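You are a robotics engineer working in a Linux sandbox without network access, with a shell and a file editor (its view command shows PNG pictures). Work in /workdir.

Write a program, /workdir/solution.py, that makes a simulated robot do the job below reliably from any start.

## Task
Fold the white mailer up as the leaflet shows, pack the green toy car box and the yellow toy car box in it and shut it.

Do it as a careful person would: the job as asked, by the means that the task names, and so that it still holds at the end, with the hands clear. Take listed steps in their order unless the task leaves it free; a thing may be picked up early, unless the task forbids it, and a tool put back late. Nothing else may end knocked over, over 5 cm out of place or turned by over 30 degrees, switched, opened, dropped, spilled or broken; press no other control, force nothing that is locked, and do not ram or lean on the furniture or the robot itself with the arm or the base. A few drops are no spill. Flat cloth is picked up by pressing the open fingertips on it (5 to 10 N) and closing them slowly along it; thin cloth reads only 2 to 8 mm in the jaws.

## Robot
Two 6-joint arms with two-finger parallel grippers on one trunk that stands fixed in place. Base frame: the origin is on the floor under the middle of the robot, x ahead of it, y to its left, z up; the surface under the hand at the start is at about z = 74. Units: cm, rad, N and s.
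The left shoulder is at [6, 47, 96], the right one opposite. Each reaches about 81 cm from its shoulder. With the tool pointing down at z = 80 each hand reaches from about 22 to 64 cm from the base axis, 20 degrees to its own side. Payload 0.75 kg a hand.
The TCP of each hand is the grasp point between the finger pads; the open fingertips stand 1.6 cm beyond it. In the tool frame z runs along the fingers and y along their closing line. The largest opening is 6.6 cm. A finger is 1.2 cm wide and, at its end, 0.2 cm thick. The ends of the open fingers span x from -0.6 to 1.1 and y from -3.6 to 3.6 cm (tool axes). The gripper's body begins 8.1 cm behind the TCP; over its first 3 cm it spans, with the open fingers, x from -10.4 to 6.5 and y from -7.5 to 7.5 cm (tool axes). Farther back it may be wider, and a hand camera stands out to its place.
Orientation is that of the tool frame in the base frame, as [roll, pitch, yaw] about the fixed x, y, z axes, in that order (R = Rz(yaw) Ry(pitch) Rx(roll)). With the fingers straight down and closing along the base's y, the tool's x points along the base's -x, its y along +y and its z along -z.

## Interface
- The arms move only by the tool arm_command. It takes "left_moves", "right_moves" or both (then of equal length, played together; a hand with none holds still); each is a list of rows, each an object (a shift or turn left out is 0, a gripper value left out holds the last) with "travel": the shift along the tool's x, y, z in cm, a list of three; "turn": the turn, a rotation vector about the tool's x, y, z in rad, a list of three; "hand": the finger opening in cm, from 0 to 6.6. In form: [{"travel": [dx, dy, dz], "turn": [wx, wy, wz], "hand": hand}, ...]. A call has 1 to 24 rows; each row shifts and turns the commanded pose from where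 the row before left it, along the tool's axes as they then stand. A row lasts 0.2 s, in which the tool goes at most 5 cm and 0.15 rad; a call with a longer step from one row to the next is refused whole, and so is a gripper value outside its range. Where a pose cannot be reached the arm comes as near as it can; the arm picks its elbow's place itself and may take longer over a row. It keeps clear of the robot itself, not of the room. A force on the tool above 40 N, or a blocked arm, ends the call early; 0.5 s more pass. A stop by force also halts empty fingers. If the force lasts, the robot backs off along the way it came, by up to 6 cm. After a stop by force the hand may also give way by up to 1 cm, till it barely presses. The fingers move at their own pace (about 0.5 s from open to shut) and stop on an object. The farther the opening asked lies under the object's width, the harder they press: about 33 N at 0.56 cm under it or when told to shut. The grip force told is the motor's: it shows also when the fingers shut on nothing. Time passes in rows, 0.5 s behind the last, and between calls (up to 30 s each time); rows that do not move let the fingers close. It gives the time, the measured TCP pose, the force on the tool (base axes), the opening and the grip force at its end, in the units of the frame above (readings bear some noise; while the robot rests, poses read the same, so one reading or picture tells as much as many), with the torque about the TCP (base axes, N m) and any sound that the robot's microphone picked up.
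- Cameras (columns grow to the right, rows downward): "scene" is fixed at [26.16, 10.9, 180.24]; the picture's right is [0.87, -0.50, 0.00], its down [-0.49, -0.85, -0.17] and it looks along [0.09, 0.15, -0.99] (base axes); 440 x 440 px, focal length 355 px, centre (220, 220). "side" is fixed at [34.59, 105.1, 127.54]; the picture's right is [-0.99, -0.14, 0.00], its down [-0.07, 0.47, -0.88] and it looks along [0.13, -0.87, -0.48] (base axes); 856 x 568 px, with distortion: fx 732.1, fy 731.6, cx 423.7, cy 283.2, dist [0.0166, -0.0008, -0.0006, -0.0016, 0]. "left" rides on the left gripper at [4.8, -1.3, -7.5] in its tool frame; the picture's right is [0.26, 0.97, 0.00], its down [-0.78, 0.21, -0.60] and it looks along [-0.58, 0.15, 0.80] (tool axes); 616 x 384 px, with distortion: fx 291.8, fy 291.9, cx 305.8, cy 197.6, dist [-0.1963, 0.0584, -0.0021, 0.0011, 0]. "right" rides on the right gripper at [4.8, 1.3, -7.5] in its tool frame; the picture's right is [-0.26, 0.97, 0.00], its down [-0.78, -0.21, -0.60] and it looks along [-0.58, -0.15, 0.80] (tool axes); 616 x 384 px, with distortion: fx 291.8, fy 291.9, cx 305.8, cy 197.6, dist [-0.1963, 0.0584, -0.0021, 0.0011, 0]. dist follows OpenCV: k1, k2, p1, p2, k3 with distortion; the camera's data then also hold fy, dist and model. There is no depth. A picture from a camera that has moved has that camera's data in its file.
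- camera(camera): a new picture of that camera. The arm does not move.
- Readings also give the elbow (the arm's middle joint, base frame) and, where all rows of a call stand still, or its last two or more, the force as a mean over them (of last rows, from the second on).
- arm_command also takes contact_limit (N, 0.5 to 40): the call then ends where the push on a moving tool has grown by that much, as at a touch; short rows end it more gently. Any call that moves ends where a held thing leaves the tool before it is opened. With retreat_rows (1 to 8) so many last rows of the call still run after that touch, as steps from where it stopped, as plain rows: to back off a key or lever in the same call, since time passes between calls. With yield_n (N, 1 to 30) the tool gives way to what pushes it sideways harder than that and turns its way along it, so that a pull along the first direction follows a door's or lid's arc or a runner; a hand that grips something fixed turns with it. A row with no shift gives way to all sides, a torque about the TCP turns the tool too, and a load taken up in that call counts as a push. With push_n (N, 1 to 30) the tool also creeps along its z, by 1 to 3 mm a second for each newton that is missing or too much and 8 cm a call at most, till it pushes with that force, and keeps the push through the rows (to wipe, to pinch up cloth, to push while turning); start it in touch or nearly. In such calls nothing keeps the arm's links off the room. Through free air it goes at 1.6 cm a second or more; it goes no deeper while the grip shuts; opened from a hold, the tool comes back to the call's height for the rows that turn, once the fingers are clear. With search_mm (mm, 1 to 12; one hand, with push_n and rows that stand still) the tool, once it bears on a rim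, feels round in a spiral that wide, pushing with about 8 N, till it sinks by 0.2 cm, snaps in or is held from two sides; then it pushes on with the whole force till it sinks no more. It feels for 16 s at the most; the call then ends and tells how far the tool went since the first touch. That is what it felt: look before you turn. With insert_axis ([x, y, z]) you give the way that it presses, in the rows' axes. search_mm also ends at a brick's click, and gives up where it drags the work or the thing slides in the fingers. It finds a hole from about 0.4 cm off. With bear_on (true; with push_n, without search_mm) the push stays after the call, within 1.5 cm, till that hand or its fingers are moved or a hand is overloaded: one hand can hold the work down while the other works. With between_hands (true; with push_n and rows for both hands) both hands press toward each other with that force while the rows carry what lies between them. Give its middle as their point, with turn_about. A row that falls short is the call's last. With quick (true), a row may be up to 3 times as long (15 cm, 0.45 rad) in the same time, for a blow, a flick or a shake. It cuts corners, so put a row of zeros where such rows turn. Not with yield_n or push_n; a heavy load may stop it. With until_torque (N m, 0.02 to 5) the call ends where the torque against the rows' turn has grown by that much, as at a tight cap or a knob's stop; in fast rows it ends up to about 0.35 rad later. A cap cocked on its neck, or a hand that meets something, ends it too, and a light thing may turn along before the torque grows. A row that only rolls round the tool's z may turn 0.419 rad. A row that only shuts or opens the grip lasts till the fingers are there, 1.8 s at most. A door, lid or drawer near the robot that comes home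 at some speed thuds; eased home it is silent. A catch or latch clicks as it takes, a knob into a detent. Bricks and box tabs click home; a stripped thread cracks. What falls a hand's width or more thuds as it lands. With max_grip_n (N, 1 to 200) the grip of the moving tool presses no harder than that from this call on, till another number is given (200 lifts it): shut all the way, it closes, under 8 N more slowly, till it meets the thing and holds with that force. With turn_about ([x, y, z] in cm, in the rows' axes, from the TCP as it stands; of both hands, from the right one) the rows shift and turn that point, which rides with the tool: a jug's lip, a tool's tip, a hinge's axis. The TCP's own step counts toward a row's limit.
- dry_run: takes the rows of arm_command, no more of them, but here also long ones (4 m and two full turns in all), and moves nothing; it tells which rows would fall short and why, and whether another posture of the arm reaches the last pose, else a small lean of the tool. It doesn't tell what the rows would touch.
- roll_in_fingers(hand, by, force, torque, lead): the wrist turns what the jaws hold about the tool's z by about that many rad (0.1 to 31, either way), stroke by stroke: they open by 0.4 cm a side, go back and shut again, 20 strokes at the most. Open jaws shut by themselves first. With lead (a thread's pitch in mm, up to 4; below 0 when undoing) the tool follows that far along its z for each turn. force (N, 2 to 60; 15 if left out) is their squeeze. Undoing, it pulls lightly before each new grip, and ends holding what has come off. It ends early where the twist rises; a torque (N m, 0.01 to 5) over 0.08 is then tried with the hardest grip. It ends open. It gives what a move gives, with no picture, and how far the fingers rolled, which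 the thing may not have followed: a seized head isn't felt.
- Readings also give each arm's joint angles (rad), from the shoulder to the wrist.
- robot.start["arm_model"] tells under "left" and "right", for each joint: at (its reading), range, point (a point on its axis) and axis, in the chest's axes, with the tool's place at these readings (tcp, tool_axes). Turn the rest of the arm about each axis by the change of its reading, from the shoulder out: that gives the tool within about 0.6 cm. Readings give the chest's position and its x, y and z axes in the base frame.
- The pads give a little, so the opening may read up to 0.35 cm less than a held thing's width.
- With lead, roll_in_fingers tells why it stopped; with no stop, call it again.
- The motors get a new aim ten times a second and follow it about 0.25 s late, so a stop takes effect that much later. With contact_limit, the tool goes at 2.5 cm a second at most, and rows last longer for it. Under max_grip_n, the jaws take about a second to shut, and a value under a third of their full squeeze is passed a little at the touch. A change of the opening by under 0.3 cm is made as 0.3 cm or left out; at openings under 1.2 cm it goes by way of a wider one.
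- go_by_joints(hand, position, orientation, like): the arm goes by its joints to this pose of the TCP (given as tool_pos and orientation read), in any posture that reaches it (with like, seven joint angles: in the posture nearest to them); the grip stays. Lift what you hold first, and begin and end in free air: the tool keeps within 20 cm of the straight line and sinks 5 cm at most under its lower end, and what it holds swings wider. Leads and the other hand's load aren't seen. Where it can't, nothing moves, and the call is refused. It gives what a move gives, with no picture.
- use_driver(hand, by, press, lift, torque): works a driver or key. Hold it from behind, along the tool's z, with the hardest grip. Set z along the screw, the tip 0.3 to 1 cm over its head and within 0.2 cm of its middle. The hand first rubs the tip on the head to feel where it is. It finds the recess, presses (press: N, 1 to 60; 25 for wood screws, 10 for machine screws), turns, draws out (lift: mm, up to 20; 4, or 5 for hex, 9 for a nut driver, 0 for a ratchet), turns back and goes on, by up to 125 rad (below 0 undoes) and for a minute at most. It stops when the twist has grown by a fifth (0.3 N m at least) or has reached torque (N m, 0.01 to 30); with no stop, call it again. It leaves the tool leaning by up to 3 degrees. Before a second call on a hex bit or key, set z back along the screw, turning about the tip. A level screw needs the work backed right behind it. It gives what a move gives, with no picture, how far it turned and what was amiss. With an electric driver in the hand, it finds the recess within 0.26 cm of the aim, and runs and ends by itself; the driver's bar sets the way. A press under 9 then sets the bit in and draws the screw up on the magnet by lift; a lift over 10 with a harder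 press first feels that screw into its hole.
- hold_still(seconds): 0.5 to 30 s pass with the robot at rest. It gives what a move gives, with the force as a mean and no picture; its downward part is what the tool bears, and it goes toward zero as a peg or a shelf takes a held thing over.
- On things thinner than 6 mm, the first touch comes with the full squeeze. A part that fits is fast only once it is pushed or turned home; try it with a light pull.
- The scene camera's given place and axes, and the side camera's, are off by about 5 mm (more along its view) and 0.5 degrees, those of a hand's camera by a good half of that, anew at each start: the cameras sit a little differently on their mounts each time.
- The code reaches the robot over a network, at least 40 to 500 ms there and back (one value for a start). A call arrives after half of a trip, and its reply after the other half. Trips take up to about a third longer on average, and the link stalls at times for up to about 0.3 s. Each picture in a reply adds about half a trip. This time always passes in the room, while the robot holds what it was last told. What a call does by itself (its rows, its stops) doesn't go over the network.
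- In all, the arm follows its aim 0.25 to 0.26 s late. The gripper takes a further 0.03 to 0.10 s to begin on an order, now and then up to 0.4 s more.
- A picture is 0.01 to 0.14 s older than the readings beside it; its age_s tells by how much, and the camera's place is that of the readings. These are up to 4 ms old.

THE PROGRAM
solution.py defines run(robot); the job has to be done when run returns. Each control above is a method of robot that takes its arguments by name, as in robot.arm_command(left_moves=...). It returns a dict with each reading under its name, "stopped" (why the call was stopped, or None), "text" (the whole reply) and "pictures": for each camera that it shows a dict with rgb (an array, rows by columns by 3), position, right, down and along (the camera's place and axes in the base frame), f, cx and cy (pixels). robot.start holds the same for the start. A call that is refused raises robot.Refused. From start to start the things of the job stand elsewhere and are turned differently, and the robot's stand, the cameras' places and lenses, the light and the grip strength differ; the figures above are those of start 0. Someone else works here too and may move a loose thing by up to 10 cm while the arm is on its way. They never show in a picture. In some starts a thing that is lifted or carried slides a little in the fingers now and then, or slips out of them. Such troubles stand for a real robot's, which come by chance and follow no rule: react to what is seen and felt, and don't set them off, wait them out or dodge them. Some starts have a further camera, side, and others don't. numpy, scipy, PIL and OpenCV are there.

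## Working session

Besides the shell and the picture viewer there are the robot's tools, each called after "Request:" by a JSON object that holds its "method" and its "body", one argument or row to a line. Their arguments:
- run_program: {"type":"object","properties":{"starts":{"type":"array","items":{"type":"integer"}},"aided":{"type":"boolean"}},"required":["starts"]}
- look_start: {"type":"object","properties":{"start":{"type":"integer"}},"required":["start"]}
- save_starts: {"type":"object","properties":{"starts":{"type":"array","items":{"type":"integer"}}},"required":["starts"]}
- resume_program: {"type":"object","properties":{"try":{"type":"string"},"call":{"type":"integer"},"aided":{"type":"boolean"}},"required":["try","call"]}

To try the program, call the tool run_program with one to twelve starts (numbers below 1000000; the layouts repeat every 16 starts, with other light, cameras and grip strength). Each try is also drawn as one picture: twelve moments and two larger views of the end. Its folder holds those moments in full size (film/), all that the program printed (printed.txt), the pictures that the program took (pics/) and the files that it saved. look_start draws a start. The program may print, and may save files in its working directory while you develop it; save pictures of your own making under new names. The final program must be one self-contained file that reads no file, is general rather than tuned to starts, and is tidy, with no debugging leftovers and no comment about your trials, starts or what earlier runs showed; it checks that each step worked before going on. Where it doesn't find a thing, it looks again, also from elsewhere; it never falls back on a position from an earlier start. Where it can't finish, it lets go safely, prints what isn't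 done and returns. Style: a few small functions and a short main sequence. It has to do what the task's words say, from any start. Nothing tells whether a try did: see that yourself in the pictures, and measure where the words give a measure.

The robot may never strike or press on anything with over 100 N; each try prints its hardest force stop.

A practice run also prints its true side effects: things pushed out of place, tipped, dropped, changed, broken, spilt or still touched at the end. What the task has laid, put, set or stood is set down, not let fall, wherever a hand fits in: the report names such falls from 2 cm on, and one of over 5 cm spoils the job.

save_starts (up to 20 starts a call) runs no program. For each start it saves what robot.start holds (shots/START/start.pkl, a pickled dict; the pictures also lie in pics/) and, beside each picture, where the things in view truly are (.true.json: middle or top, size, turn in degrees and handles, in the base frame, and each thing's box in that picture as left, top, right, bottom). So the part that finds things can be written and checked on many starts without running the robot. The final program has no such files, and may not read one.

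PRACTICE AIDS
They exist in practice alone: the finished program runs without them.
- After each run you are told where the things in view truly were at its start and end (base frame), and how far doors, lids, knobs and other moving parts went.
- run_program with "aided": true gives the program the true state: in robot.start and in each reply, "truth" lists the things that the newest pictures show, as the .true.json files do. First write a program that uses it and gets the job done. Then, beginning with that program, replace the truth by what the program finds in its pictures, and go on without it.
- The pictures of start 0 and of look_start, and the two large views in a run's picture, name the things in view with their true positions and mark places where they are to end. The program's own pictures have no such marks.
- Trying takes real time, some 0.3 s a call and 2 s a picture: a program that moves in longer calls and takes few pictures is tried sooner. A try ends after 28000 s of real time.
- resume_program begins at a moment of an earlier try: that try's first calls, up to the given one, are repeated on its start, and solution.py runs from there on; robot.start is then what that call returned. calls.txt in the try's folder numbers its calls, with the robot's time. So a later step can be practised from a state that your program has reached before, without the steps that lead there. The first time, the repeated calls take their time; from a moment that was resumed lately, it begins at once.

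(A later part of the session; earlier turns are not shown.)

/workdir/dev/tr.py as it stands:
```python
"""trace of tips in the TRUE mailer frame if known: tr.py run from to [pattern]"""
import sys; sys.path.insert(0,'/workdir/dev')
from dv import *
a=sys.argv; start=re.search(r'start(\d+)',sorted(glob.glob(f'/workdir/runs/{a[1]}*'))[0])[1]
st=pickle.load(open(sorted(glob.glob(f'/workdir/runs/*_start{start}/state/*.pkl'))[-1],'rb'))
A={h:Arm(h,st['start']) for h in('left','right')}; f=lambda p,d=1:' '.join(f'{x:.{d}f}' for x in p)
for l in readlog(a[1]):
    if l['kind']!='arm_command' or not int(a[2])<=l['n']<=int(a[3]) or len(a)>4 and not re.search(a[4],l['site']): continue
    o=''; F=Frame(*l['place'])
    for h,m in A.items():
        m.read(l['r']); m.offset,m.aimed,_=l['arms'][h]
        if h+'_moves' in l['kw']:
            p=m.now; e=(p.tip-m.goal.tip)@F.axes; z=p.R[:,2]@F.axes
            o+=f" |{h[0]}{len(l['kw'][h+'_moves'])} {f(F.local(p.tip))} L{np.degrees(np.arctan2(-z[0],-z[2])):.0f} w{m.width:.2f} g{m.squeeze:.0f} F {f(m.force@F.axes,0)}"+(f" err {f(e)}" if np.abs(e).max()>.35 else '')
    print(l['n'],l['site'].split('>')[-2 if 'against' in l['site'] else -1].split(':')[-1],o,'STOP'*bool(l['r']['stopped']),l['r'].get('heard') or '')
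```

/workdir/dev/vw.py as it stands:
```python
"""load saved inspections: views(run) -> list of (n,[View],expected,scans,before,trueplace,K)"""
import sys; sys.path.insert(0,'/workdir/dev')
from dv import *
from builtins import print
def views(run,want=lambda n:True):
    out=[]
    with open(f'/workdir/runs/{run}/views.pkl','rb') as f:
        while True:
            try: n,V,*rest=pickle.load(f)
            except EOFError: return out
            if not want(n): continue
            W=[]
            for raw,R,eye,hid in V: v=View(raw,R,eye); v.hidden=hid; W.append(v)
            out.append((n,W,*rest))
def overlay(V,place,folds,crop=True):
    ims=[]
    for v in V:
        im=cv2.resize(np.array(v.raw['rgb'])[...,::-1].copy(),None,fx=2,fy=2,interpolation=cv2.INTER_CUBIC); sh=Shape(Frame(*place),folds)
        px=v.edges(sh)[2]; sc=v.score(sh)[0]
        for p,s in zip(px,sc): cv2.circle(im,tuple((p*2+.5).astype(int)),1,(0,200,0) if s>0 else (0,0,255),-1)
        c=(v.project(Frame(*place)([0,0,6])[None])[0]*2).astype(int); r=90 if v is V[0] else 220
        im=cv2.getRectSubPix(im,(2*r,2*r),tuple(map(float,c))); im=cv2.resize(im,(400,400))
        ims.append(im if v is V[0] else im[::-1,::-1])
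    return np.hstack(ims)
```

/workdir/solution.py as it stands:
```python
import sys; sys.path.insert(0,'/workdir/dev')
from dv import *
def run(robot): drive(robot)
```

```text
truly, at the end (base frame, cm): white mailer middle [37.3, 1.9, 74.1], turned -88.0 degrees; green toy car box middle [37.7, 4.6, 75.2], turned -177.0 degrees; white mailer inside top [37.7, 1.9, 74.3], turned -88.0 degrees; yellow toy car box middle [37.9, -0.9, 75.2], turned 2.0 degrees; white mailer right wall top middle [37.5, -6.6, 80.2], turned to 92.8 degrees (shut 90.0, open 0.0); white mailer right outer wall middle [37.5, -7.0, 77.2], turned to 89.6 degrees (shut 90.0, open 0.0); white mailer right lid wing middle [37.6, -5.8, 77.8], turned to 89.0 degrees (shut 90.0, open 0.0); white mailer right inner wall middle [37.5, -6.2, 77.2], turned to 86.5 degrees (shut 90.0, open 0.0); white mailer right back ear middle [40.5, -6.5, 77.0], turned to 89.5 degrees (shut 90.0, open 0.0); white mailer right front ear middle [34.4, -6.7, 77.1], turned to 89.5 degrees (shut 90.0, open 0.0); white mailer left wall top middle [37.0, 10.4, 80.2], turned to 90.5 degrees (shut 90.0, open 0.0); white mailer left outer wall middle [37.0, 10.7, 77.2], turned to 89.5 degrees (shut 90.0, open 0.0); white mailer left back ear middle [40.0, 10.5, 77.0], turned to 89.5 degrees (shut 90.0, open 0.0); white mailer left inner wall middle [37.0, 10.0, 77.2], turned to 88.8 degrees (shut 90.0, open 0.0); white mailer left lid wing middle [37.2, 9.6, 77.8], turned to 89.0 degrees (shut 90.0, open 0.0); white mailer left front ear middle [34.0, 10.3, 77.1], turned to 89.5 degrees (shut 90.0, open 0.0)
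truly, parts that move: white mailer right wall top turns from 90 (shut) to 0 (open) degrees: 0 at the start, 0 to 98.2 on the way, 92.8 at the end; white mailer right inner wall turns from 90 (shut) to 0 (open) degrees: 0 at the start, 0 to 109.6 on the way, 86.5 at the end; white mailer right outer wall turns from 90 (shut) to 0 (open) degrees: -0 at the start, -0 to 91.1 on the way, 89.6 at the end; white mailer left inner wall turns from 90 (shut) to 0 (open) degrees: 0 at the start, 0 to 109.4 on the way, 88.8 at the end; white mailer left wall top turns from 90 (shut) to 0 (open) degrees: 0 at the start, 0 to 98.7 on the way, 90.5 at the end; white mailer right front ear turns from 90 (shut) to 0 (open) degrees: -0 at the start, -70.7 to 172 on the way, 89.5 at the end; white mailer left outer wall turns from 90 (shut) to 0 (open) degrees: -0 at the start, -1.4 to 90.5 on the way, 89.5 at the end; white mailer right back ear turns from 90 (shut) to 0 (open) degrees: 0 at the start, -46.8 to 172 on the way, 89.5 at the end

start 48: the program ran to its end; ended at 1550 s after 697 calls; force stops 0; side effects: none; picture: runs/067_start48/film.png
truly, at the start (base frame, cm): white mailer middle [40.4, 23.9, 74.1], turned -54.0 degrees; green toy car box middle [39.7, 47.3, 74.9], turned 12.0 degrees; white mailer inside top [40.7, 24.2, 74.3], turned -54.0 degrees; yellow toy car box middle [40.3, -9.4, 74.9], turned 18.0 degrees; white mailer left back ear middle [40.6, 37.6, 74.1], turned to 0.0 degrees (shut 90.0, open 0.0); white mailer left lid wing middle [48.0, 41.9, 74.1], turned to 0.0 degrees (shut 90.0, open 0.0); white mailer left wall top middle [31.3, 36.2, 74.1], turned to 0.0 degrees (shut 90.0, open 0.0); white mailer left inner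 wall middle [29.3, 38.9, 74.1], turned to 0.0 degrees (shut 90.0, open 0.0); white mailer left outer wall middle [33.3, 33.5, 74.1], turned to -0.0 degrees (shut 90.0, open 0.0); white mailer right front ear middle [40.1, 10.2, 74.1], turned to -0.0 degrees (shut 90.0, open 0.0); white mailer front wall middle [33.6, 18.9, 74.1], turned to 0.0 degrees (shut 90.0, open 0.0); white mailer back wall middle [47.2, 29.0, 74.1], turned to -0.0 degrees (shut 90.0, open 0.0); white mailer lid middle [53.9, 33.9, 74.1], turned to -0.0 degrees (shut 90.0, open 0.0); white mailer left front ear middle [27.2, 27.8, 74.1], turned to -0.0 degrees (shut 90.0, open 0.0); white mailer right outer wall middle [47.4, 14.3, 74.1], turned to -0.0 degrees (shut 90.0, open 0.0); white mailer right wall top middle [49.4, 11.6, 74.1], turned to 0.0 degrees (shut 90.0, open 0.0)
truly, at the end (base frame, cm): white mailer middle [37.3, 2.2, 74.1], turned -89.0 degrees; green toy car box middle [37.7, 5.2, 75.2], turned -179.0 degrees; white mailer inside top [37.7, 2.2, 74.3], turned -89.0 degrees; yellow toy car box middle [37.7, -0.1, 75.2], turned 1.0 degrees; white mailer right wall top middle [37.4, -6.3, 80.2], turned to 93.0 degrees (shut 90.0, open 0.0); white mailer right outer wall middle [37.4, -6.7, 77.2], turned to 89.6 degrees (shut 90.0, open 0.0); white mailer right lid wing middle [37.5, -5.6, 77.8], turned to 89.0 degrees (shut 90.0, open 0.0); white mailer right inner wall middle [37.4, -6.0, 77.2], turned to 86.3 degrees (shut 90.0, open 0.0); white mailer right back ear middle [40.4, -6.3, 77.0], turned to 89.5 degrees (shut 90.0, open 0.0); white mailer right front ear middle [34.4, -6.4, 77.1], turned to 89.5 degrees (shut 90.0, open 0.0); white mailer left wall top middle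 [37.1, 10.7, 80.2], turned to 92.9 degrees (shut 90.0, open 0.0); white mailer left outer wall middle [37.1, 11.0, 77.2], turned to 89.6 degrees (shut 90.0, open 0.0); white mailer left back ear middle [40.1, 10.7, 77.0], turned to 89.5 degrees (shut 90.0, open 0.0); white mailer left inner wall middle [37.1, 10.3, 77.2], turned to 86.4 degrees (shut 90.0, open 0.0); white mailer left lid wing middle [37.2, 9.9, 77.8], turned to 89.0 degrees (shut 90.0, open 0.0); white mailer left front ear middle [34.1, 10.6, 77.1], turned to 89.5 degrees (shut 90.0, open 0.0)
truly, parts that move: white mailer left back ear turns from 90 (shut) to 0 (open) degrees: 0 at the start, -18.2 to 172 on the way, 89.5 at the end; white mailer left lid wing turns from 90 (shut) to 0 (open) degrees: 0 at the start, -0.1 to 165.2 on the way, 89 at the end; white mailer left wall top turns from 90 (shut) to 0 (open) degrees: 0 at the start, 0 to 98.8 on the way, 92.9 at the end; white mailer left inner wall turns from 90 (shut) to 0 (open) degrees: 0 at the start, 0 to 108.3 on the way, 86.4 at the end; white mailer left outer wall turns from 90 (shut) to 0 (open) degrees: -0 at the start, -0.1 to 90.5 on the way, 89.6 at the end; white mailer right front ear turns from 90 (shut) to 0 (open) degrees: -0 at the start, -74.8 to 172 on the way, 89.5 at the end; white mailer front wall turns from 90 (shut) to 0 (open) degrees: 0 at the start, 0 to 160.6 on the way, 89.3 at the end; white mailer back wall turns from 90 (shut) to 0 (open) degrees: -0 at the start, -0 to 140.1 on the way, 91 at the end

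start 49: the program ran to its end; ended at 1357 s after 672 calls; force stops 0; side effects: none; picture: runs/067_start49/film.png
truly, at the start (base frame, cm): white mailer middle [35.4, 20.0, 74.1], turned -120.0 degrees; green toy car box middle [44.7, 44.6, 74.9], turned 2.0 degrees; white mailer inside top [35.7, 19.8, 74.3], turned -120.0 degrees; yellow toy car box middle [40.4, -9.4, 74.9], turned -13.0 degrees; white mailer right inner wall middle [26.0, 3.9, 74.1], turned to 0.0 degrees (shut 90.0, open 0.0); white mailer right wall top middle [27.7, 6.8, 74.1], turned to 0.0 degrees (shut 90.0, open 0.0); white mailer right outer wall middle [29.4, 9.7, 74.1], turned to -0.0 degrees (shut 90.0, open 0.0); white mailer right back ear middle [37.1, 6.4, 74.1], turned to 0.0 degrees (shut 90.0, open 0.0); white mailer right front ear middle [22.7, 14.8, 74.1], turned to -0.0 degrees (shut 90.0, open 0.0); white mailer right lid wing middle [44.9, 3.0, 74.1], turned to 0.0 degrees (shut 90.0, open 0.0); white mailer back wall middle [42.7, 15.8, 74.1], turned to -0.0 degrees (shut 90.0, open 0.0); white mailer front wall middle [28.1, 24.3, 74.1], turned to 0.0 degrees (shut 90.0, open 0.0); white mailer left front ear middle [33.7, 33.6, 74.1], turned to -0.0 degrees (shut 90.0, open 0.0); white mailer lid middle [49.8, 11.6, 74.1], turned to -0.0 degrees (shut 90.0, open 0.0); white mailer left wall top middle [43.1, 33.2, 74.1], turned to 0.0 degrees (shut 90.0, open 0.0); white mailer left outer wall middle [41.4, 30.3, 74.1], turned to -0.0 degrees (shut 90.0, open 0.0)
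truly, at the end (base frame, cm): white mailer middle [36.4, 2.8, 74.1], turned -89.0 degrees; green toy car box middle [36.8, 5.6, 75.2], turned -178.0 degrees; white mailer inside top [36.8, 2.8, 74.3], turned -89.0 degrees; yellow toy car box middle [36.8, 0.1, 75.2], turned 2.0 degrees; white mailer right wall top middle [36.6, -5.7, 80.3], turned to 89.5 degrees (shut 90.0, open 0.0); white mailer right outer wall middle [36.6, -6.1, 77.2], turned to 89.5 degrees (shut 90.0, open 0.0); white mailer right inner wall middle [36.6, -5.3, 77.3], turned to 89.9 degrees (shut 90.0, open 0.0); white mailer right lid wing middle [36.7, -4.9, 77.8], turned to 89.0 degrees (shut 90.0, open 0.0); white mailer right back ear middle [39.5, -5.7, 77.0], turned to 89.5 degrees (shut 90.0, open 0.0); white mailer right front ear middle [33.5, -5.8, 77.1], turned to 89.5 degrees (shut 90.0, open 0.0); white mailer left wall top middle [36.3, 11.3, 80.2], turned to 92.6 degrees (shut 90.0, open 0.0); white mailer left outer wall middle [36.3, 11.6, 77.2], turned to 89.6 degrees (shut 90.0, open 0.0); white mailer left back ear middle [39.2, 11.4, 77.0], turned to 89.5 degrees (shut 90.0, open 0.0); white mailer left inner wall middle [36.3, 10.9, 77.2], turned to 86.8 degrees (shut 90.0, open 0.0); white mailer left lid wing middle [36.4, 10.5, 77.8], turned to 89.0 degrees (shut 90.0, open 0.0); white mailer left front ear middle [33.2, 11.2, 77.1], turned to 89.5 degrees (shut 90.0, open 0.0)
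truly, parts that move: white mailer right inner wall turns from 90 (shut) to 0 (open) degrees: 0 at the start, -0.1 to 109.5 on the way, 89.9 at the end; white mailer right wall top turns from 90 (shut) to 0 (open) degrees: 0 at the start, 0 to 94.7 on the way, 89.5 at the end; white mailer right outer wall turns from 90 (shut) to 0 (open) degrees: -0 at the start, -0 to 90.6 on the way, 89.5 at the end; white mailer right back ear turns from 90 (shut) to 0 (open) degrees: 0 at the start, -47.3 to 172 on the way, 89.5 at the end; white mailer right front ear turns from 90 (shut) to 0 (open) degrees: -0 at the start, -71 to 172 on the way, 89.5 at the end; white mailer right lid wing turns from 90 (shut) to 0 (open) degrees: 0 at the start, 0 to 164.2 on the way, 89 at the end; white mailer back wall turns from 90 (shut) to 0 (open) degrees: -0 at the start, -0 to 91.3 on the way, 91.1 at the end; white mailer front wall turns from 90 (shut) to 0 (open) degrees: 0 at the start, 0 to 158.9 on the way, 89.3 at the end

start 55: the program ran to its end; ended at 1388 s after 660 calls; force stops 0; side effects: none; picture: runs/067_start55/film.png
truly, at the start (base frame, cm): white mailer middle [36.8, 15.8, 74.1], turned -125.0 degrees; green toy car box middle [31.8, 47.9, 74.9], turned 26.0 degrees; white mailer inside top [37.1, 15.6, 74.3], turned -125.0 degrees; yellow toy car box middle [46.4, -10.3, 74.9], turned -20.0 degrees; white mailer left inner wall middle [47.4, 31.1, 74.1], turned to 0.0 degrees (shut 90.0, open 0.0); white mailer left front ear middle [36.1, 29.5, 74.1], turned to -0.0 degrees (shut 90.0, open 0.0); white mailer left wall top middle [45.5, 28.4, 74.1], turned to 0.0 degrees (shut 90.0, open 0.0); white mailer right inner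 wall middle [26.2, 0.5, 74.1], turned to 0.0 degrees (shut 90.0, open 0.0); white mailer right wall top middle [28.1, 3.2, 74.1], turned to 0.0 degrees (shut 90.0, open 0.0); white mailer right outer wall middle [30.0, 6.0, 74.1], turned to -0.0 degrees (shut 90.0, open 0.0); white mailer left outer wall middle [43.6, 25.6, 74.1], turned to -0.0 degrees (shut 90.0, open 0.0); white mailer right back ear middle [37.4, 2.1, 74.1], turned to 0.0 degrees (shut 90.0, open 0.0); white mailer right front ear middle [23.8, 11.6, 74.1], turned to -0.0 degrees (shut 90.0, open 0.0); white mailer left back ear middle [49.8, 20.0, 74.1], turned to 0.0 degrees (shut 90.0, open 0.0); white mailer front wall middle [29.9, 20.6, 74.1], turned to 0.0 degrees (shut 90.0, open 0.0); white mailer right lid wing middle [44.9, -1.9, 74.1], turned to 0.0 degrees (shut 90.0, open 0.0)
truly, at the end (base frame, cm): white mailer middle [36.5, 1.5, 74.1], turned -89.0 degrees; green toy car box middle [37.3, 4.4, 75.2], turned -180.0 degrees; white mailer inside top [36.9, 1.5, 74.3], turned -89.0 degrees; yellow toy car box middle [36.7, -1.1, 75.2], turned 0.0 degrees; white mailer right wall top middle [36.6, -7.0, 80.2], turned to 92.6 degrees (shut 90.0, open 0.0); white mailer right outer wall middle [36.6, -7.3, 77.2], turned to 89.6 degrees (shut 90.0, open 0.0); white mailer right lid wing middle [36.7, -6.2, 77.8], turned to 89.0 degrees (shut 90.0, open 0.0); white mailer right inner wall middle [36.6, -6.6, 77.2], turned to 86.8 degrees (shut 90.0, open 0.0); white mailer right back ear middle [39.6, -6.9, 77.0], turned to 89.5 degrees (shut 90.0, open 0.0); white mailer left wall top middle [36.4, 10.0, 80.2], turned to 92.8 degrees (shut 90.0, open 0.0); white mailer left outer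 wall middle [36.3, 10.4, 77.2], turned to 89.6 degrees (shut 90.0, open 0.0); white mailer left back ear middle [39.3, 10.1, 77.0], turned to 89.5 degrees (shut 90.0, open 0.0); white mailer left inner wall middle [36.4, 9.7, 77.2], turned to 86.5 degrees (shut 90.0, open 0.0); white mailer left lid wing middle [36.5, 9.3, 77.8], turned to 89.0 degrees (shut 90.0, open 0.0); white mailer left front ear middle [33.3, 10.0, 77.1], turned to 89.5 degrees (shut 90.0, open 0.0); white mailer lid middle [36.5, 1.5, 80.0], turned to 91.5 degrees (shut 90.0, open 0.0)
truly, parts that move: white mailer left inner wall turns from 90 (shut) to 0 (open) degrees: 0 at the start, 0 to 108.6 on the way, 86.5 at the end; white mailer left front ear turns from 90 (shut) to 0 (open) degrees: -0 at the start, -70.8 to 172 on the way, 89.5 at the end; white mailer left wall top turns from 90 (shut) to 0 (open) degrees: 0 at the start, 0 to 99 on the way, 92.8 at the end; white mailer right inner wall turns from 90 (shut) to 0 (open) degrees: 0 at the start, 0 to 109.6 on the way, 86.8 at the end; white mailer right wall top turns from 90 (shut) to 0 (open) degrees: 0 at the start, 0 to 97.5 on the way, 92.6 at the end; white mailer right outer wall turns from 90 (shut) to 0 (open) degrees: -0 at the start, -0.1 to 91 on the way, 89.6 at the end; white mailer left outer wall turns from 90 (shut) to 0 (open) degrees: -0 at the start, -1.1 to 90.5 on the way, 89.6 at the end; white mailer right back ear turns from 90 (shut) to 0 (open) degrees: 0 at the start, -47.2 to 171.1 on the way, 89.5 at the end

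start 61: the program ran to its end; ended at 1341 s after 671 calls; force stops 0; side effects: none; picture: runs/067_start61/film.png
truly, at the start (base frame, cm): white mailer middle [31.7, 17.0, 74.1], turned -64.0 degrees; green toy car box middle [53.3, 45.3, 74.9], turned 10.0 degrees; white mailer inside top [32.0, 17.2, 74.3], turned -64.0 degrees; yellow toy car box middle [48.5, -9.2, 74.9], turned -28.0 degrees; white mailer right front ear middle [28.9, 3.6, 74.1], turned to -0.0 degrees (shut 90.0, open 0.0); white mailer right outer wall middle [36.8, 6.3, 74.1], turned to -0.0 degrees (shut 90.0, open 0.0); white mailer right wall top middle [38.3, 3.2, 74.1], turned to 0.0 degrees (shut 90.0, open 0.0); white mailer right inner wall middle [39.7, 0.2, 74.1], turned to 0.0 degrees (shut 90.0, open 0.0); white mailer front wall middle [24.1, 13.4, 74.1], turned to 0.0 degrees (shut 90.0, open 0.0); white mailer right back ear middle [43.9, 10.8, 74.1], turned to 0.0 degrees (shut 90.0, open 0.0); white mailer left lid wing middle [42.5, 33.2, 74.1], turned to 0.0 degrees (shut 90.0, open 0.0); white mailer left back ear middle [34.5, 30.4, 74.1], turned to 0.0 degrees (shut 90.0, open 0.0); white mailer back wall middle [39.3, 20.7, 74.1], turned to -0.0 degrees (shut 90.0, open 0.0); white mailer left front ear middle [19.5, 23.2, 74.1], turned to -0.0 degrees (shut 90.0, open 0.0); white mailer left inner wall middle [23.6, 33.8, 74.1], turned to 0.0 degrees (shut 90.0, open 0.0); white mailer left wall top middle [25.1, 30.8, 74.1], turned to 0.0 degrees (shut 90.0, open 0.0)
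truly, at the end (base frame, cm): white mailer middle [37.1, 1.9, 74.1], turned -90.0 degrees; green toy car box middle [37.1, 4.2, 75.2], turned 0.0 degrees; white mailer inside top [37.5, 1.9, 74.3], turned -90.0 degrees; yellow toy car box middle [37.5, -1.1, 75.2], turned 0.0 degrees; white mailer right wall top middle [37.1, -6.6, 80.3], turned to 88.3 degrees (shut 90.0, open 0.0); white mailer right outer wall middle [37.1, -6.9, 77.2], turned to 89.5 degrees (shut 90.0, open 0.0); white mailer right lid wing middle [37.2, -5.8, 77.8], turned to 89.0 degrees (shut 90.0, open 0.0); white mailer right inner wall middle [37.1, -6.2, 77.3], turned to 91.0 degrees (shut 90.0, open 0.0); white mailer right back ear middle [40.1, -6.6, 77.0], turned to 89.5 degrees (shut 90.0, open 0.0); white mailer right front ear middle [34.1, -6.6, 77.1], turned to 89.5 degrees (shut 90.0, open 0.0); white mailer left wall top middle [37.0, 10.4, 80.2], turned to 93.0 degrees (shut 90.0, open 0.0); white mailer left outer wall middle [37.0, 10.8, 77.2], turned to 89.6 degrees (shut 90.0, open 0.0); white mailer left back ear middle [40.0, 10.4, 77.0], turned to 89.5 degrees (shut 90.0, open 0.0); white mailer left inner wall middle [37.0, 10.1, 77.2], turned to 86.3 degrees (shut 90.0, open 0.0); white mailer left front ear middle [34.0, 10.4, 77.1], turned to 89.5 degrees (shut 90.0, open 0.0); white mailer left lid wing middle [37.2, 9.7, 77.8], turned to 89.0 degrees (shut 90.0, open 0.0)
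truly, parts that move: white mailer right front ear turns from 90 (shut) to 0 (open) degrees: -0 at the start, -77 to 172 on the way, 89.5 at the end; white mailer right outer wall turns from 90 (shut) to 0 (open) degrees: -0 at the start, -0 to 90.5 on the way, 89.5 at the end; white mailer right wall top turns from 90 (shut) to 0 (open) degrees: 0 at the start, 0 to 92.7 on the way, 88.3 at the end; white mailer right inner wall turns from 90 (shut) to 0 (open) degrees: 0 at the start, -0.1 to 109.8 on the way, 91 at the end; white mailer front wall turns from 90 (shut) to 0 (open) degrees: 0 at the start, 0 to 161 on the way, 89.4 at the end; white mailer right back ear turns from 90 (shut) to 0 (open) degrees: 0 at the start, -45.5 to 172 on the way, 89.5 at the end; white mailer left lid wing turns from 90 (shut) to 0 (open) degrees: 0 at the start, 0 to 163.7 on the way, 89 at the end; white mailer left back ear turns from 90 (shut) to 0 (open) degrees: 0 at the start, -24.3 to 171.4 on the way, 89.5 at the end
```

```bash
cd /workdir; cp solution_065.py solution.py; python dev/summ.py 067_start41 lside; grep -n "MARK" runs/067_start41/dev.txt | tail -2; awk '/MARK rwing/{f=1} f' runs/067_start41/dev.txt | cut -c1-200; python dev/summ.py 067 | grep -v "^067" | cut -c1-110 | grep -v "^ *$" | grep -v "^  [\[<]"
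```

```text
067_start41 <lside 465> [38.3 4.5 -91] [-1.1 0.4 1.1] <green 512> [38.2 4.5 -91] [-1.2 0.5 1] <yellow 556> [37.8 4.2 -90] lwg83+5 <lwing 587> [37.6 1.9 -90] [-1.3 0.4 0.4] l-1+16 rwg88 <rwing 617> [29.9 1.2 -92] [2.1 0.3 0.2] l-1+27 t74-20 [31.4 -0.8 -72] [1.9 0.8 0.6] l-2+59 t63+42 [33.7 -2.1 -56] [1.2 1 0.9] l-2+25 t66-10 [36.6 -3.7 -34] [0.4 0.5 0.7] 
  FAILED shut no success in 4 attempts B746 BACKOFF
 
46:MARK lwing 587
48:MARK rwing 617
MARK rwing 617
659 SEEN [ 29.9   1.2 -92. ] [2.1 0.3 0.2] l-1+27 t74-20
687 SEEN [ 31.4  -0.8 -72. ] [1.9 0.8 0.6] l-2+59 t63+42
716 SEEN [ 33.7  -2.1 -56. ] [1.2 1.  0.9] l-2+25 t66-10
746 SEEN [ 36.6  -3.7 -34. ] [0.4 0.5 0.7] 
FAILED shut no success in 4 attempts
746 BACKOFF 
  FAILED shut no success in 4 attempts B746 BACKOFF
  the wall's edge slipped off the finger B137 fold_front_wall:96
  the wall's edge slipped off the finger B182 fold_front_wall:96
  the wall's edge slipped off the finger B158 fold_front_wall:96
  !349 flick:70 stopped in row 2 (left hand): force 40 N (the read
  flick riw4/5 raise[24,12,8,70,68] [38.3 6.5 -93] rwt12 row24 riw8 <rraise 365> roll[90,53,20,92,68] s k2 clo
  the wall's edge slipped off the finger B136 fold_front_wall:96
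```

```bash
cd /workdir; grep SEEN runs/067_start41/dev.txt | cut -c1-150; cat dev/bench.py; python dev/tr.py 067_start41 617 660 | cut -c1-170
```

```text
154 SEEN [ 37.6   3.9 -88. ]  lfe-32 fw83 rfe-32
213 SEEN [ 38.    3.5 -89. ]  lbe-6+6 bw78 rbe-9+9
247 SEEN [ 38.1   3.3 -89. ]  bw66 fw79 rbe91 rfe94
285 SEEN [ 38.1   3.3 -89. ]  lbe91 lfe94 fw66
314 SEEN [ 38.2   3.1 -88. ]  riw8 rwt10 row25
376 SEEN [ 37.8   4.6 -90. ]  bw88 fw88 riw88 rwt91 row90 rfe90+9
407 SEEN [ 37.8   4.7 -90. ]  low26 lwt9 liw7+6
464 SEEN [ 38.4   4.4 -91. ] [-0.8  0.5  0.9] low90 lwt93 liw86 bw90-10 lfe90+5 fw91+12
511 SEEN [ 38.3   4.5 -91. ] [-1.1  0.4  1.1] 
555 SEEN [ 38.2   4.5 -91. ] [-1.2  0.5  1. ] 
586 SEEN [ 37.8   4.2 -90. ]  lwg83+5
616 SEEN [ 37.6   1.9 -90. ] [-1.3  0.4  0.4] l-1+16 rwg88
659 SEEN [ 29.9   1.2 -92. ] [2.1 0.3 0.2] l-1+27 t74-20
687 SEEN [ 31.4  -0.8 -72. ] [1.9 0.8 0.6] l-2+59 t63+42
716 SEEN [ 33.7  -2.1 -56. ] [1.2 1.  0.9] l-2+25 t66-10
746 SEEN [ 36.6  -3.7 -34. ] [0.4 0.5 0.7] 
"""offline benchmark of Mailer.measure: bench.py runs-glob [filter on expected keys]"""
import sys,os; os.environ['OMP_NUM_THREADS']='1'; os.environ['OPENBLAS_NUM_THREADS']='1'; sys.path.insert(0,'/workdir/dev')
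from vw import *
import dv,multiprocessing,time
def one(run):
    out=[]
    for n,V,exp,scans,(pl,fo),tp,K in views(run):
        kind=AB[next(iter(exp))] if exp else '-'
        if len(sys.argv)>2 and not re.fullmatch(sys.argv[2],kind): continue
        if os.environ.get('SCANS'): exp,scans=eval(open(os.environ['SCANS']).read())(kind,exp,scans)
        m=Mailer(None); m.place,m.folds=pl,dict(fo); t=time.time(); dv._measure(m,V,exp,scans)
        keys={k for s in scans for k in s[0]}
        out.append((run,n,kind,m.place-tp,{k:(K[k],m.angle(k)) for k in keys if k in K and not(k=='tuck' and K['lid']>80)},time.time()-t))
    return out
if __name__=='__main__':
    runs=[d.split('/')[-1] for g in sys.argv[1].split(',') for d in sorted(glob.glob(f'/workdir/runs/{g}*')) if os.path.exists(d+'/views.pkl')]
    with multiprocessing.Pool(2) as p: R=p.map(one,runs,1)
    E={}; P=[]
    for rows in R:
        if not rows: continue
        med=np.median([r[3] for r in rows],0); P+=[r[3]-med for r in rows]
        for run,n,kind,e,A,t in rows:
            bad=' '.join(f'{AB[k]}{a:.0f}>{b:.0f}' for k,(a,b) in A.items() if abs(a-b)>(8 if 'wall' in k and k[0] in 'fb' or k=='lid' else 14 if 'wing' in k or a>60 and 'ear' in k else 30) and not('ear' in k and a<0 and b<20))
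            if bad or (np.abs(e-med)>[.4,.4,1.5]).any(): print(run[:3]+run[9:].rjust(3),n,kind,(e-med).round(1),bad)
            for k,(a,b) in A.items(): E.setdefault(AB[k].lstrip('lr') or 'l',[]).append(abs(a-b))
    print(len(P),'rms',np.sqrt(np.mean(np.square(P),0)),{k:round(float(np.mean(v)),1) for k,v in E.items()},'t',round(np.mean([r[5] for rows in R for r in rows]),1))
618 31  |l3 -25.0 0.0 13.7 L-20 w6.58 g0 F 1 5 -2  
619 31  |l24 -24.7 -0.7 12.8 L-39 w0.00 g26 F -0 -5 -0  
620 31  |l9 -24.6 0.1 13.8 L-51 w0.00 g26 F -1 -5 1  
621 31  |l20 -13.3 10.4 7.6 L-51 w0.00 g25 F -3 -7 2 err -0.3 0.4 -0.4  
623 31  |l1 -12.9 10.0 5.9 L-51 w0.00 g26 F -3 -6 2  
624 32  |l10 -0.2 6.7 4.8 L-51 w0.00 g26 F -6 -7 3  
625 33  |l1 0.1 6.1 4.5 L-51 w0.00 g26 F 6 10 -4  
626 33  |l1 0.0 5.9 4.5 L-51 w0.00 g26 F 6 9 -5  
627 51  |r2 20.4 1.6 16.8 L20 w6.61 g0 F 0 0 -4  
628 51  |r4 19.7 -0.4 13.7 L20 w6.61 g0 F -0 1 2 err 0.4 -0.0 -0.3  
629 51  |r24 18.6 -4.8 12.4 L53 w3.99 g0 F 1 1 2  
630 51  |r13 19.2 -0.6 14.1 L73 w3.99 g0 F -1 1 2  
631 51  |r11 12.0 5.3 19.8 L72 w3.99 g0 F 3 -5 0  
632 51  |r1 12.0 5.4 19.6 L72 w3.99 g0 F 1 -1 1  
633 52  |r7 5.6 5.4 19.6 L72 w1.50 g0 F 1 -3 0  
634 53  |r1 5.6 5.4 19.6 L72 w0.17 g33 F 2 -3 2  
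635 54  |l22 -0.4 6.3 4.6 L-51 w0.00 g26 F 3 9 0 err -0.4 0.3 0.0 |r22 5.2 -0.4 15.0 L98 w0.21 g33 F 4 -9 7 err -0.4 -0.8 0.0  
636 57  |l10 -0.1 5.8 4.6 L-51 w0.00 g26 F 6 9 -4 |r10 5.6 1.3 18.0 L83 w0.17 g33 F -1 -2 -1  
637 58  |r1 5.6 1.4 18.2 L83 w2.48 g0 F 1 -2 -5 err -0.0 0.1 0.4  
638 59  |r3 13.3 1.4 17.9 L83 w2.48 g0 F -2 3 -5  
639 85  |r9 19.1 -0.4 14.0 L83 w2.48 g0 F -1 2 3  
640 85  |r24 18.6 -2.1 13.4 L51 w6.61 g0 F 0 -1 -3  
641 85  |r4 19.4 -0.3 14.0 L45 w6.61 g0 F 1 -0 -2  
642 85  |r14 12.7 5.9 20.2 L45 w6.61 g0 F 4 -5 0  
643 85  |r1 12.5 5.7 20.1 L45 w6.61 g0 F 3 -5 -2  
644 86  |r4 0.4 5.3 20.3 L45 w6.61 g0 F 5 -6 1 err -0.1 -0.4 0.2  
645 90  |l16 -0.1 5.6 4.7 L-52 w0.00 g26 F 3 6 -3 err -0.1 -0.4 0.1 |r16 0.4 -0.1 10.6 L7 w3.92 g6 F -2 4 13 err -0.1 1.8 1.4  
646 91  |l4 -0.1 5.5 4.6 L-51 w0.00 g25 F 3 7 -3 err -0.1 -0.5 -0.0 |r4 0.6 -0.4 9.6 L6 w4.30 g7 F 1 4 15 err 0.1 2.3 1.9  
647 92  |l9 -0.1 5.5 4.5 L-51 w0.00 g26 F 2 4 -3 err -0.1 -0.5 -0.1 |r9 0.4 -2.5 8.4 L6 w5.11 g4 F 3 -1 13 err -0.1 1.2 1.3  
648 93  |r2 0.4 -2.3 8.4 L6 w5.11 g3 F -4 4 21 err -0.1 1.4 1.3  
649 94  |r7 0.7 -2.3 10.2 L8 w5.04 g1 F -10 7 -2 err 0.2 0.4 0.1  
650 95  |r15 15.5 -3.5 18.5 L45 w6.61 g0 F -4 5 -1  
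651 39  |l7 -14.8 10.8 6.1 L-51 w0.00 g26 F 3 9 -5  
652 60  |l1 -14.8 10.7 9.1 L-51 w0.00 g26 F 3 8 -4  
653 60  |l19 -24.2 -0.6 14.1 L-51 w0.00 g26 F 1 5 -3 err 0.4 -0.6 0.1  
654 60  |l24 -24.8 -1.5 13.0 L-25 w6.54 g0 F 1 5 -2 err 0.1 -0.7 -0.0  
655 60  |l9 -24.7 -0.7 13.9 L-20 w6.54 g0 F 1 5 -1 err -0.0 -0.6 -0.1  
656 60  |l14 -25.4 1.1 12.0 L-20 w6.54 g0 F -2 -4 1 err 0.2 -0.5 0.0 |r14 20.2 1.4 11.9 L20 w6.61 g0 F 4 -4 0  
660 31  |l3 -25.7 3.1 13.8 L-20 w6.54 g0 F 2 6 -2  
```

```bash
cd /workdir; cat dev/vw.py; python dev/pic.py 067_start41:614 067_start41:616 067_start41:615 067_start41:657 067_start41:659 067_start41:658
```

```text
"""load saved inspections: views(run) -> list of (n,[View],expected,scans,before,trueplace,K)"""
import sys; sys.path.insert(0,'/workdir/dev')
from dv import *
from builtins import print
def views(run,want=lambda n:True):
    out=[]
    with open(f'/workdir/runs/{run}/views.pkl','rb') as f:
        while True:
            try: n,V,*rest=pickle.load(f)
            except EOFError: return out
            if not want(n): continue
            W=[]
            for raw,R,eye,hid in V: v=View(raw,R,eye); v.hidden=hid; W.append(v)
            out.append((n,W,*rest))
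def overlay(V,place,folds,crop=True):
    ims=[]
    for v in V:
        im=cv2.resize(np.array(v.raw['rgb'])[...,::-1].copy(),None,fx=2,fy=2,interpolation=cv2.INTER_CUBIC); sh=Shape(Frame(*place),folds)
        px=v.edges(sh)[2]; sc=v.score(sh)[0]
        for p,s in zip(px,sc): cv2.circle(im,tuple((p*2+.5).astype(int)),1,(0,200,0) if s>0 else (0,0,255),-1)
        c=(v.project(Frame(*place)([0,0,6])[None])[0]*2).astype(int); r=90 if v is V[0] else 220
        im=cv2.getRectSubPix(im,(2*r,2*r),tuple(map(float,c))); im=cv2.resize(im,(400,400))
        ims.append(im if v is V[0] else im[::-1,::-1])
    return np.hstack(ims)
```

View /workdir/view/a.png

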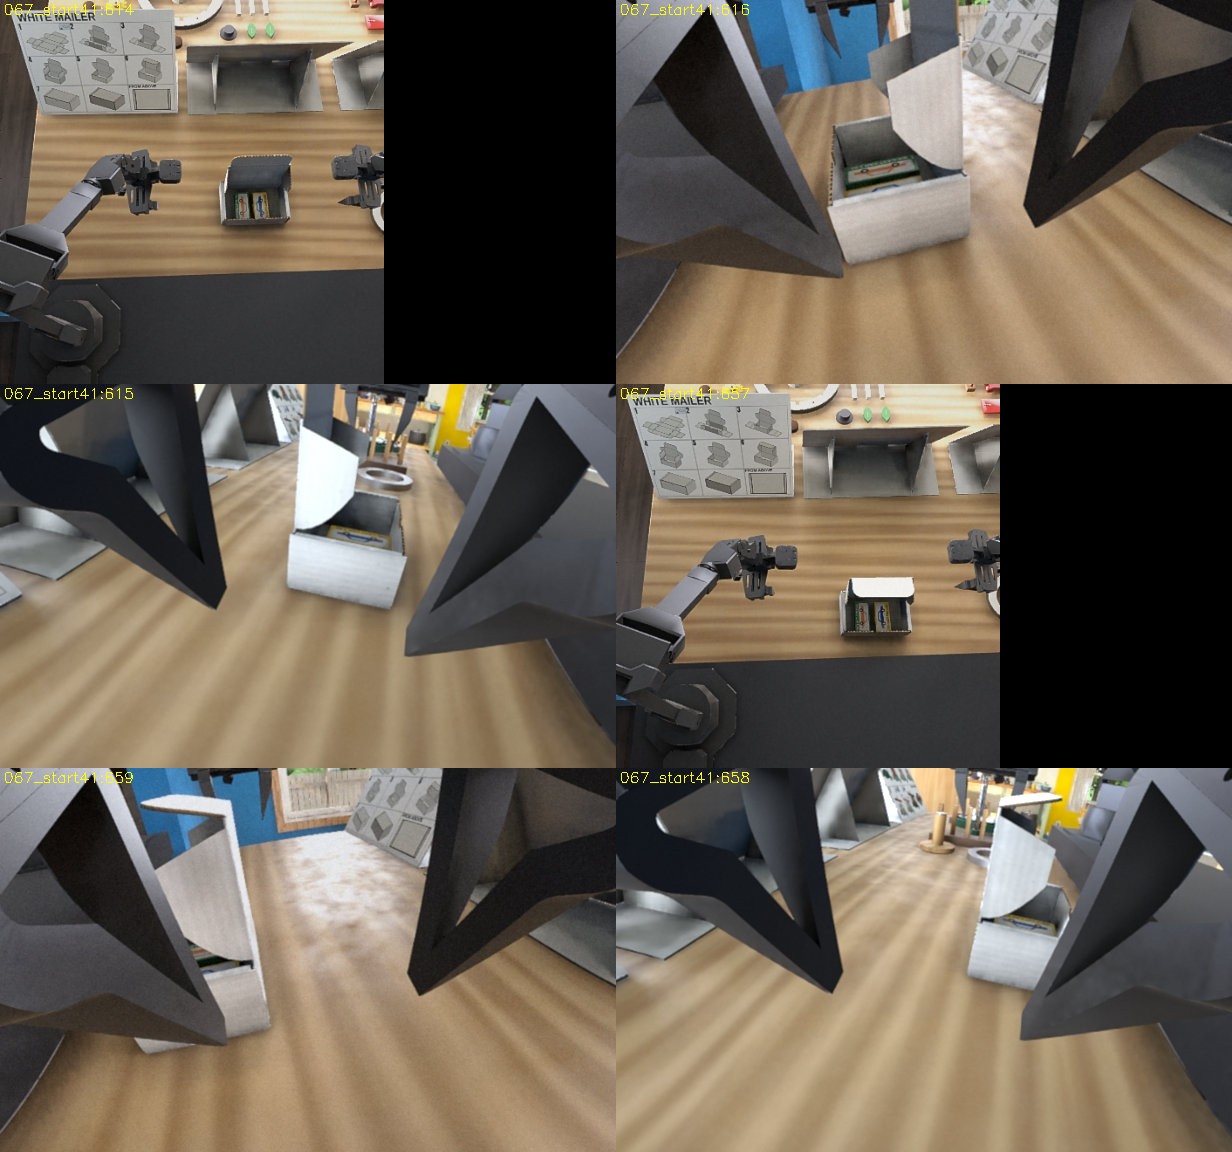

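```bash
cd /workdir && ls && wc -l src/* && diff <(cat src/*.py) solution.py | head -40
```

```text
dev
pics
runs
shots
solution.py
solution_065.py
src
src_ctx10a
src_ctx11a
src_ctx12a
src_ctx5a
src_ctx6a
src_ctx7a
src_ctx8a
src_ctx9a
start0
view
  395 src/a_core.py
   46 src/b_model.py
  276 src/c_sight.py
  179 src/d_mailer.py
  329 src/e_fold.py
  160 src/f_pack.py
   96 src/g_lid.py
  249 src/h_main.py
 1730 total
1557c1557
<     return Step(f"fold the {end} wall up", act, check, 14)
---
>     return Step(f"fold the {end} wall up", act, check, 9)
```

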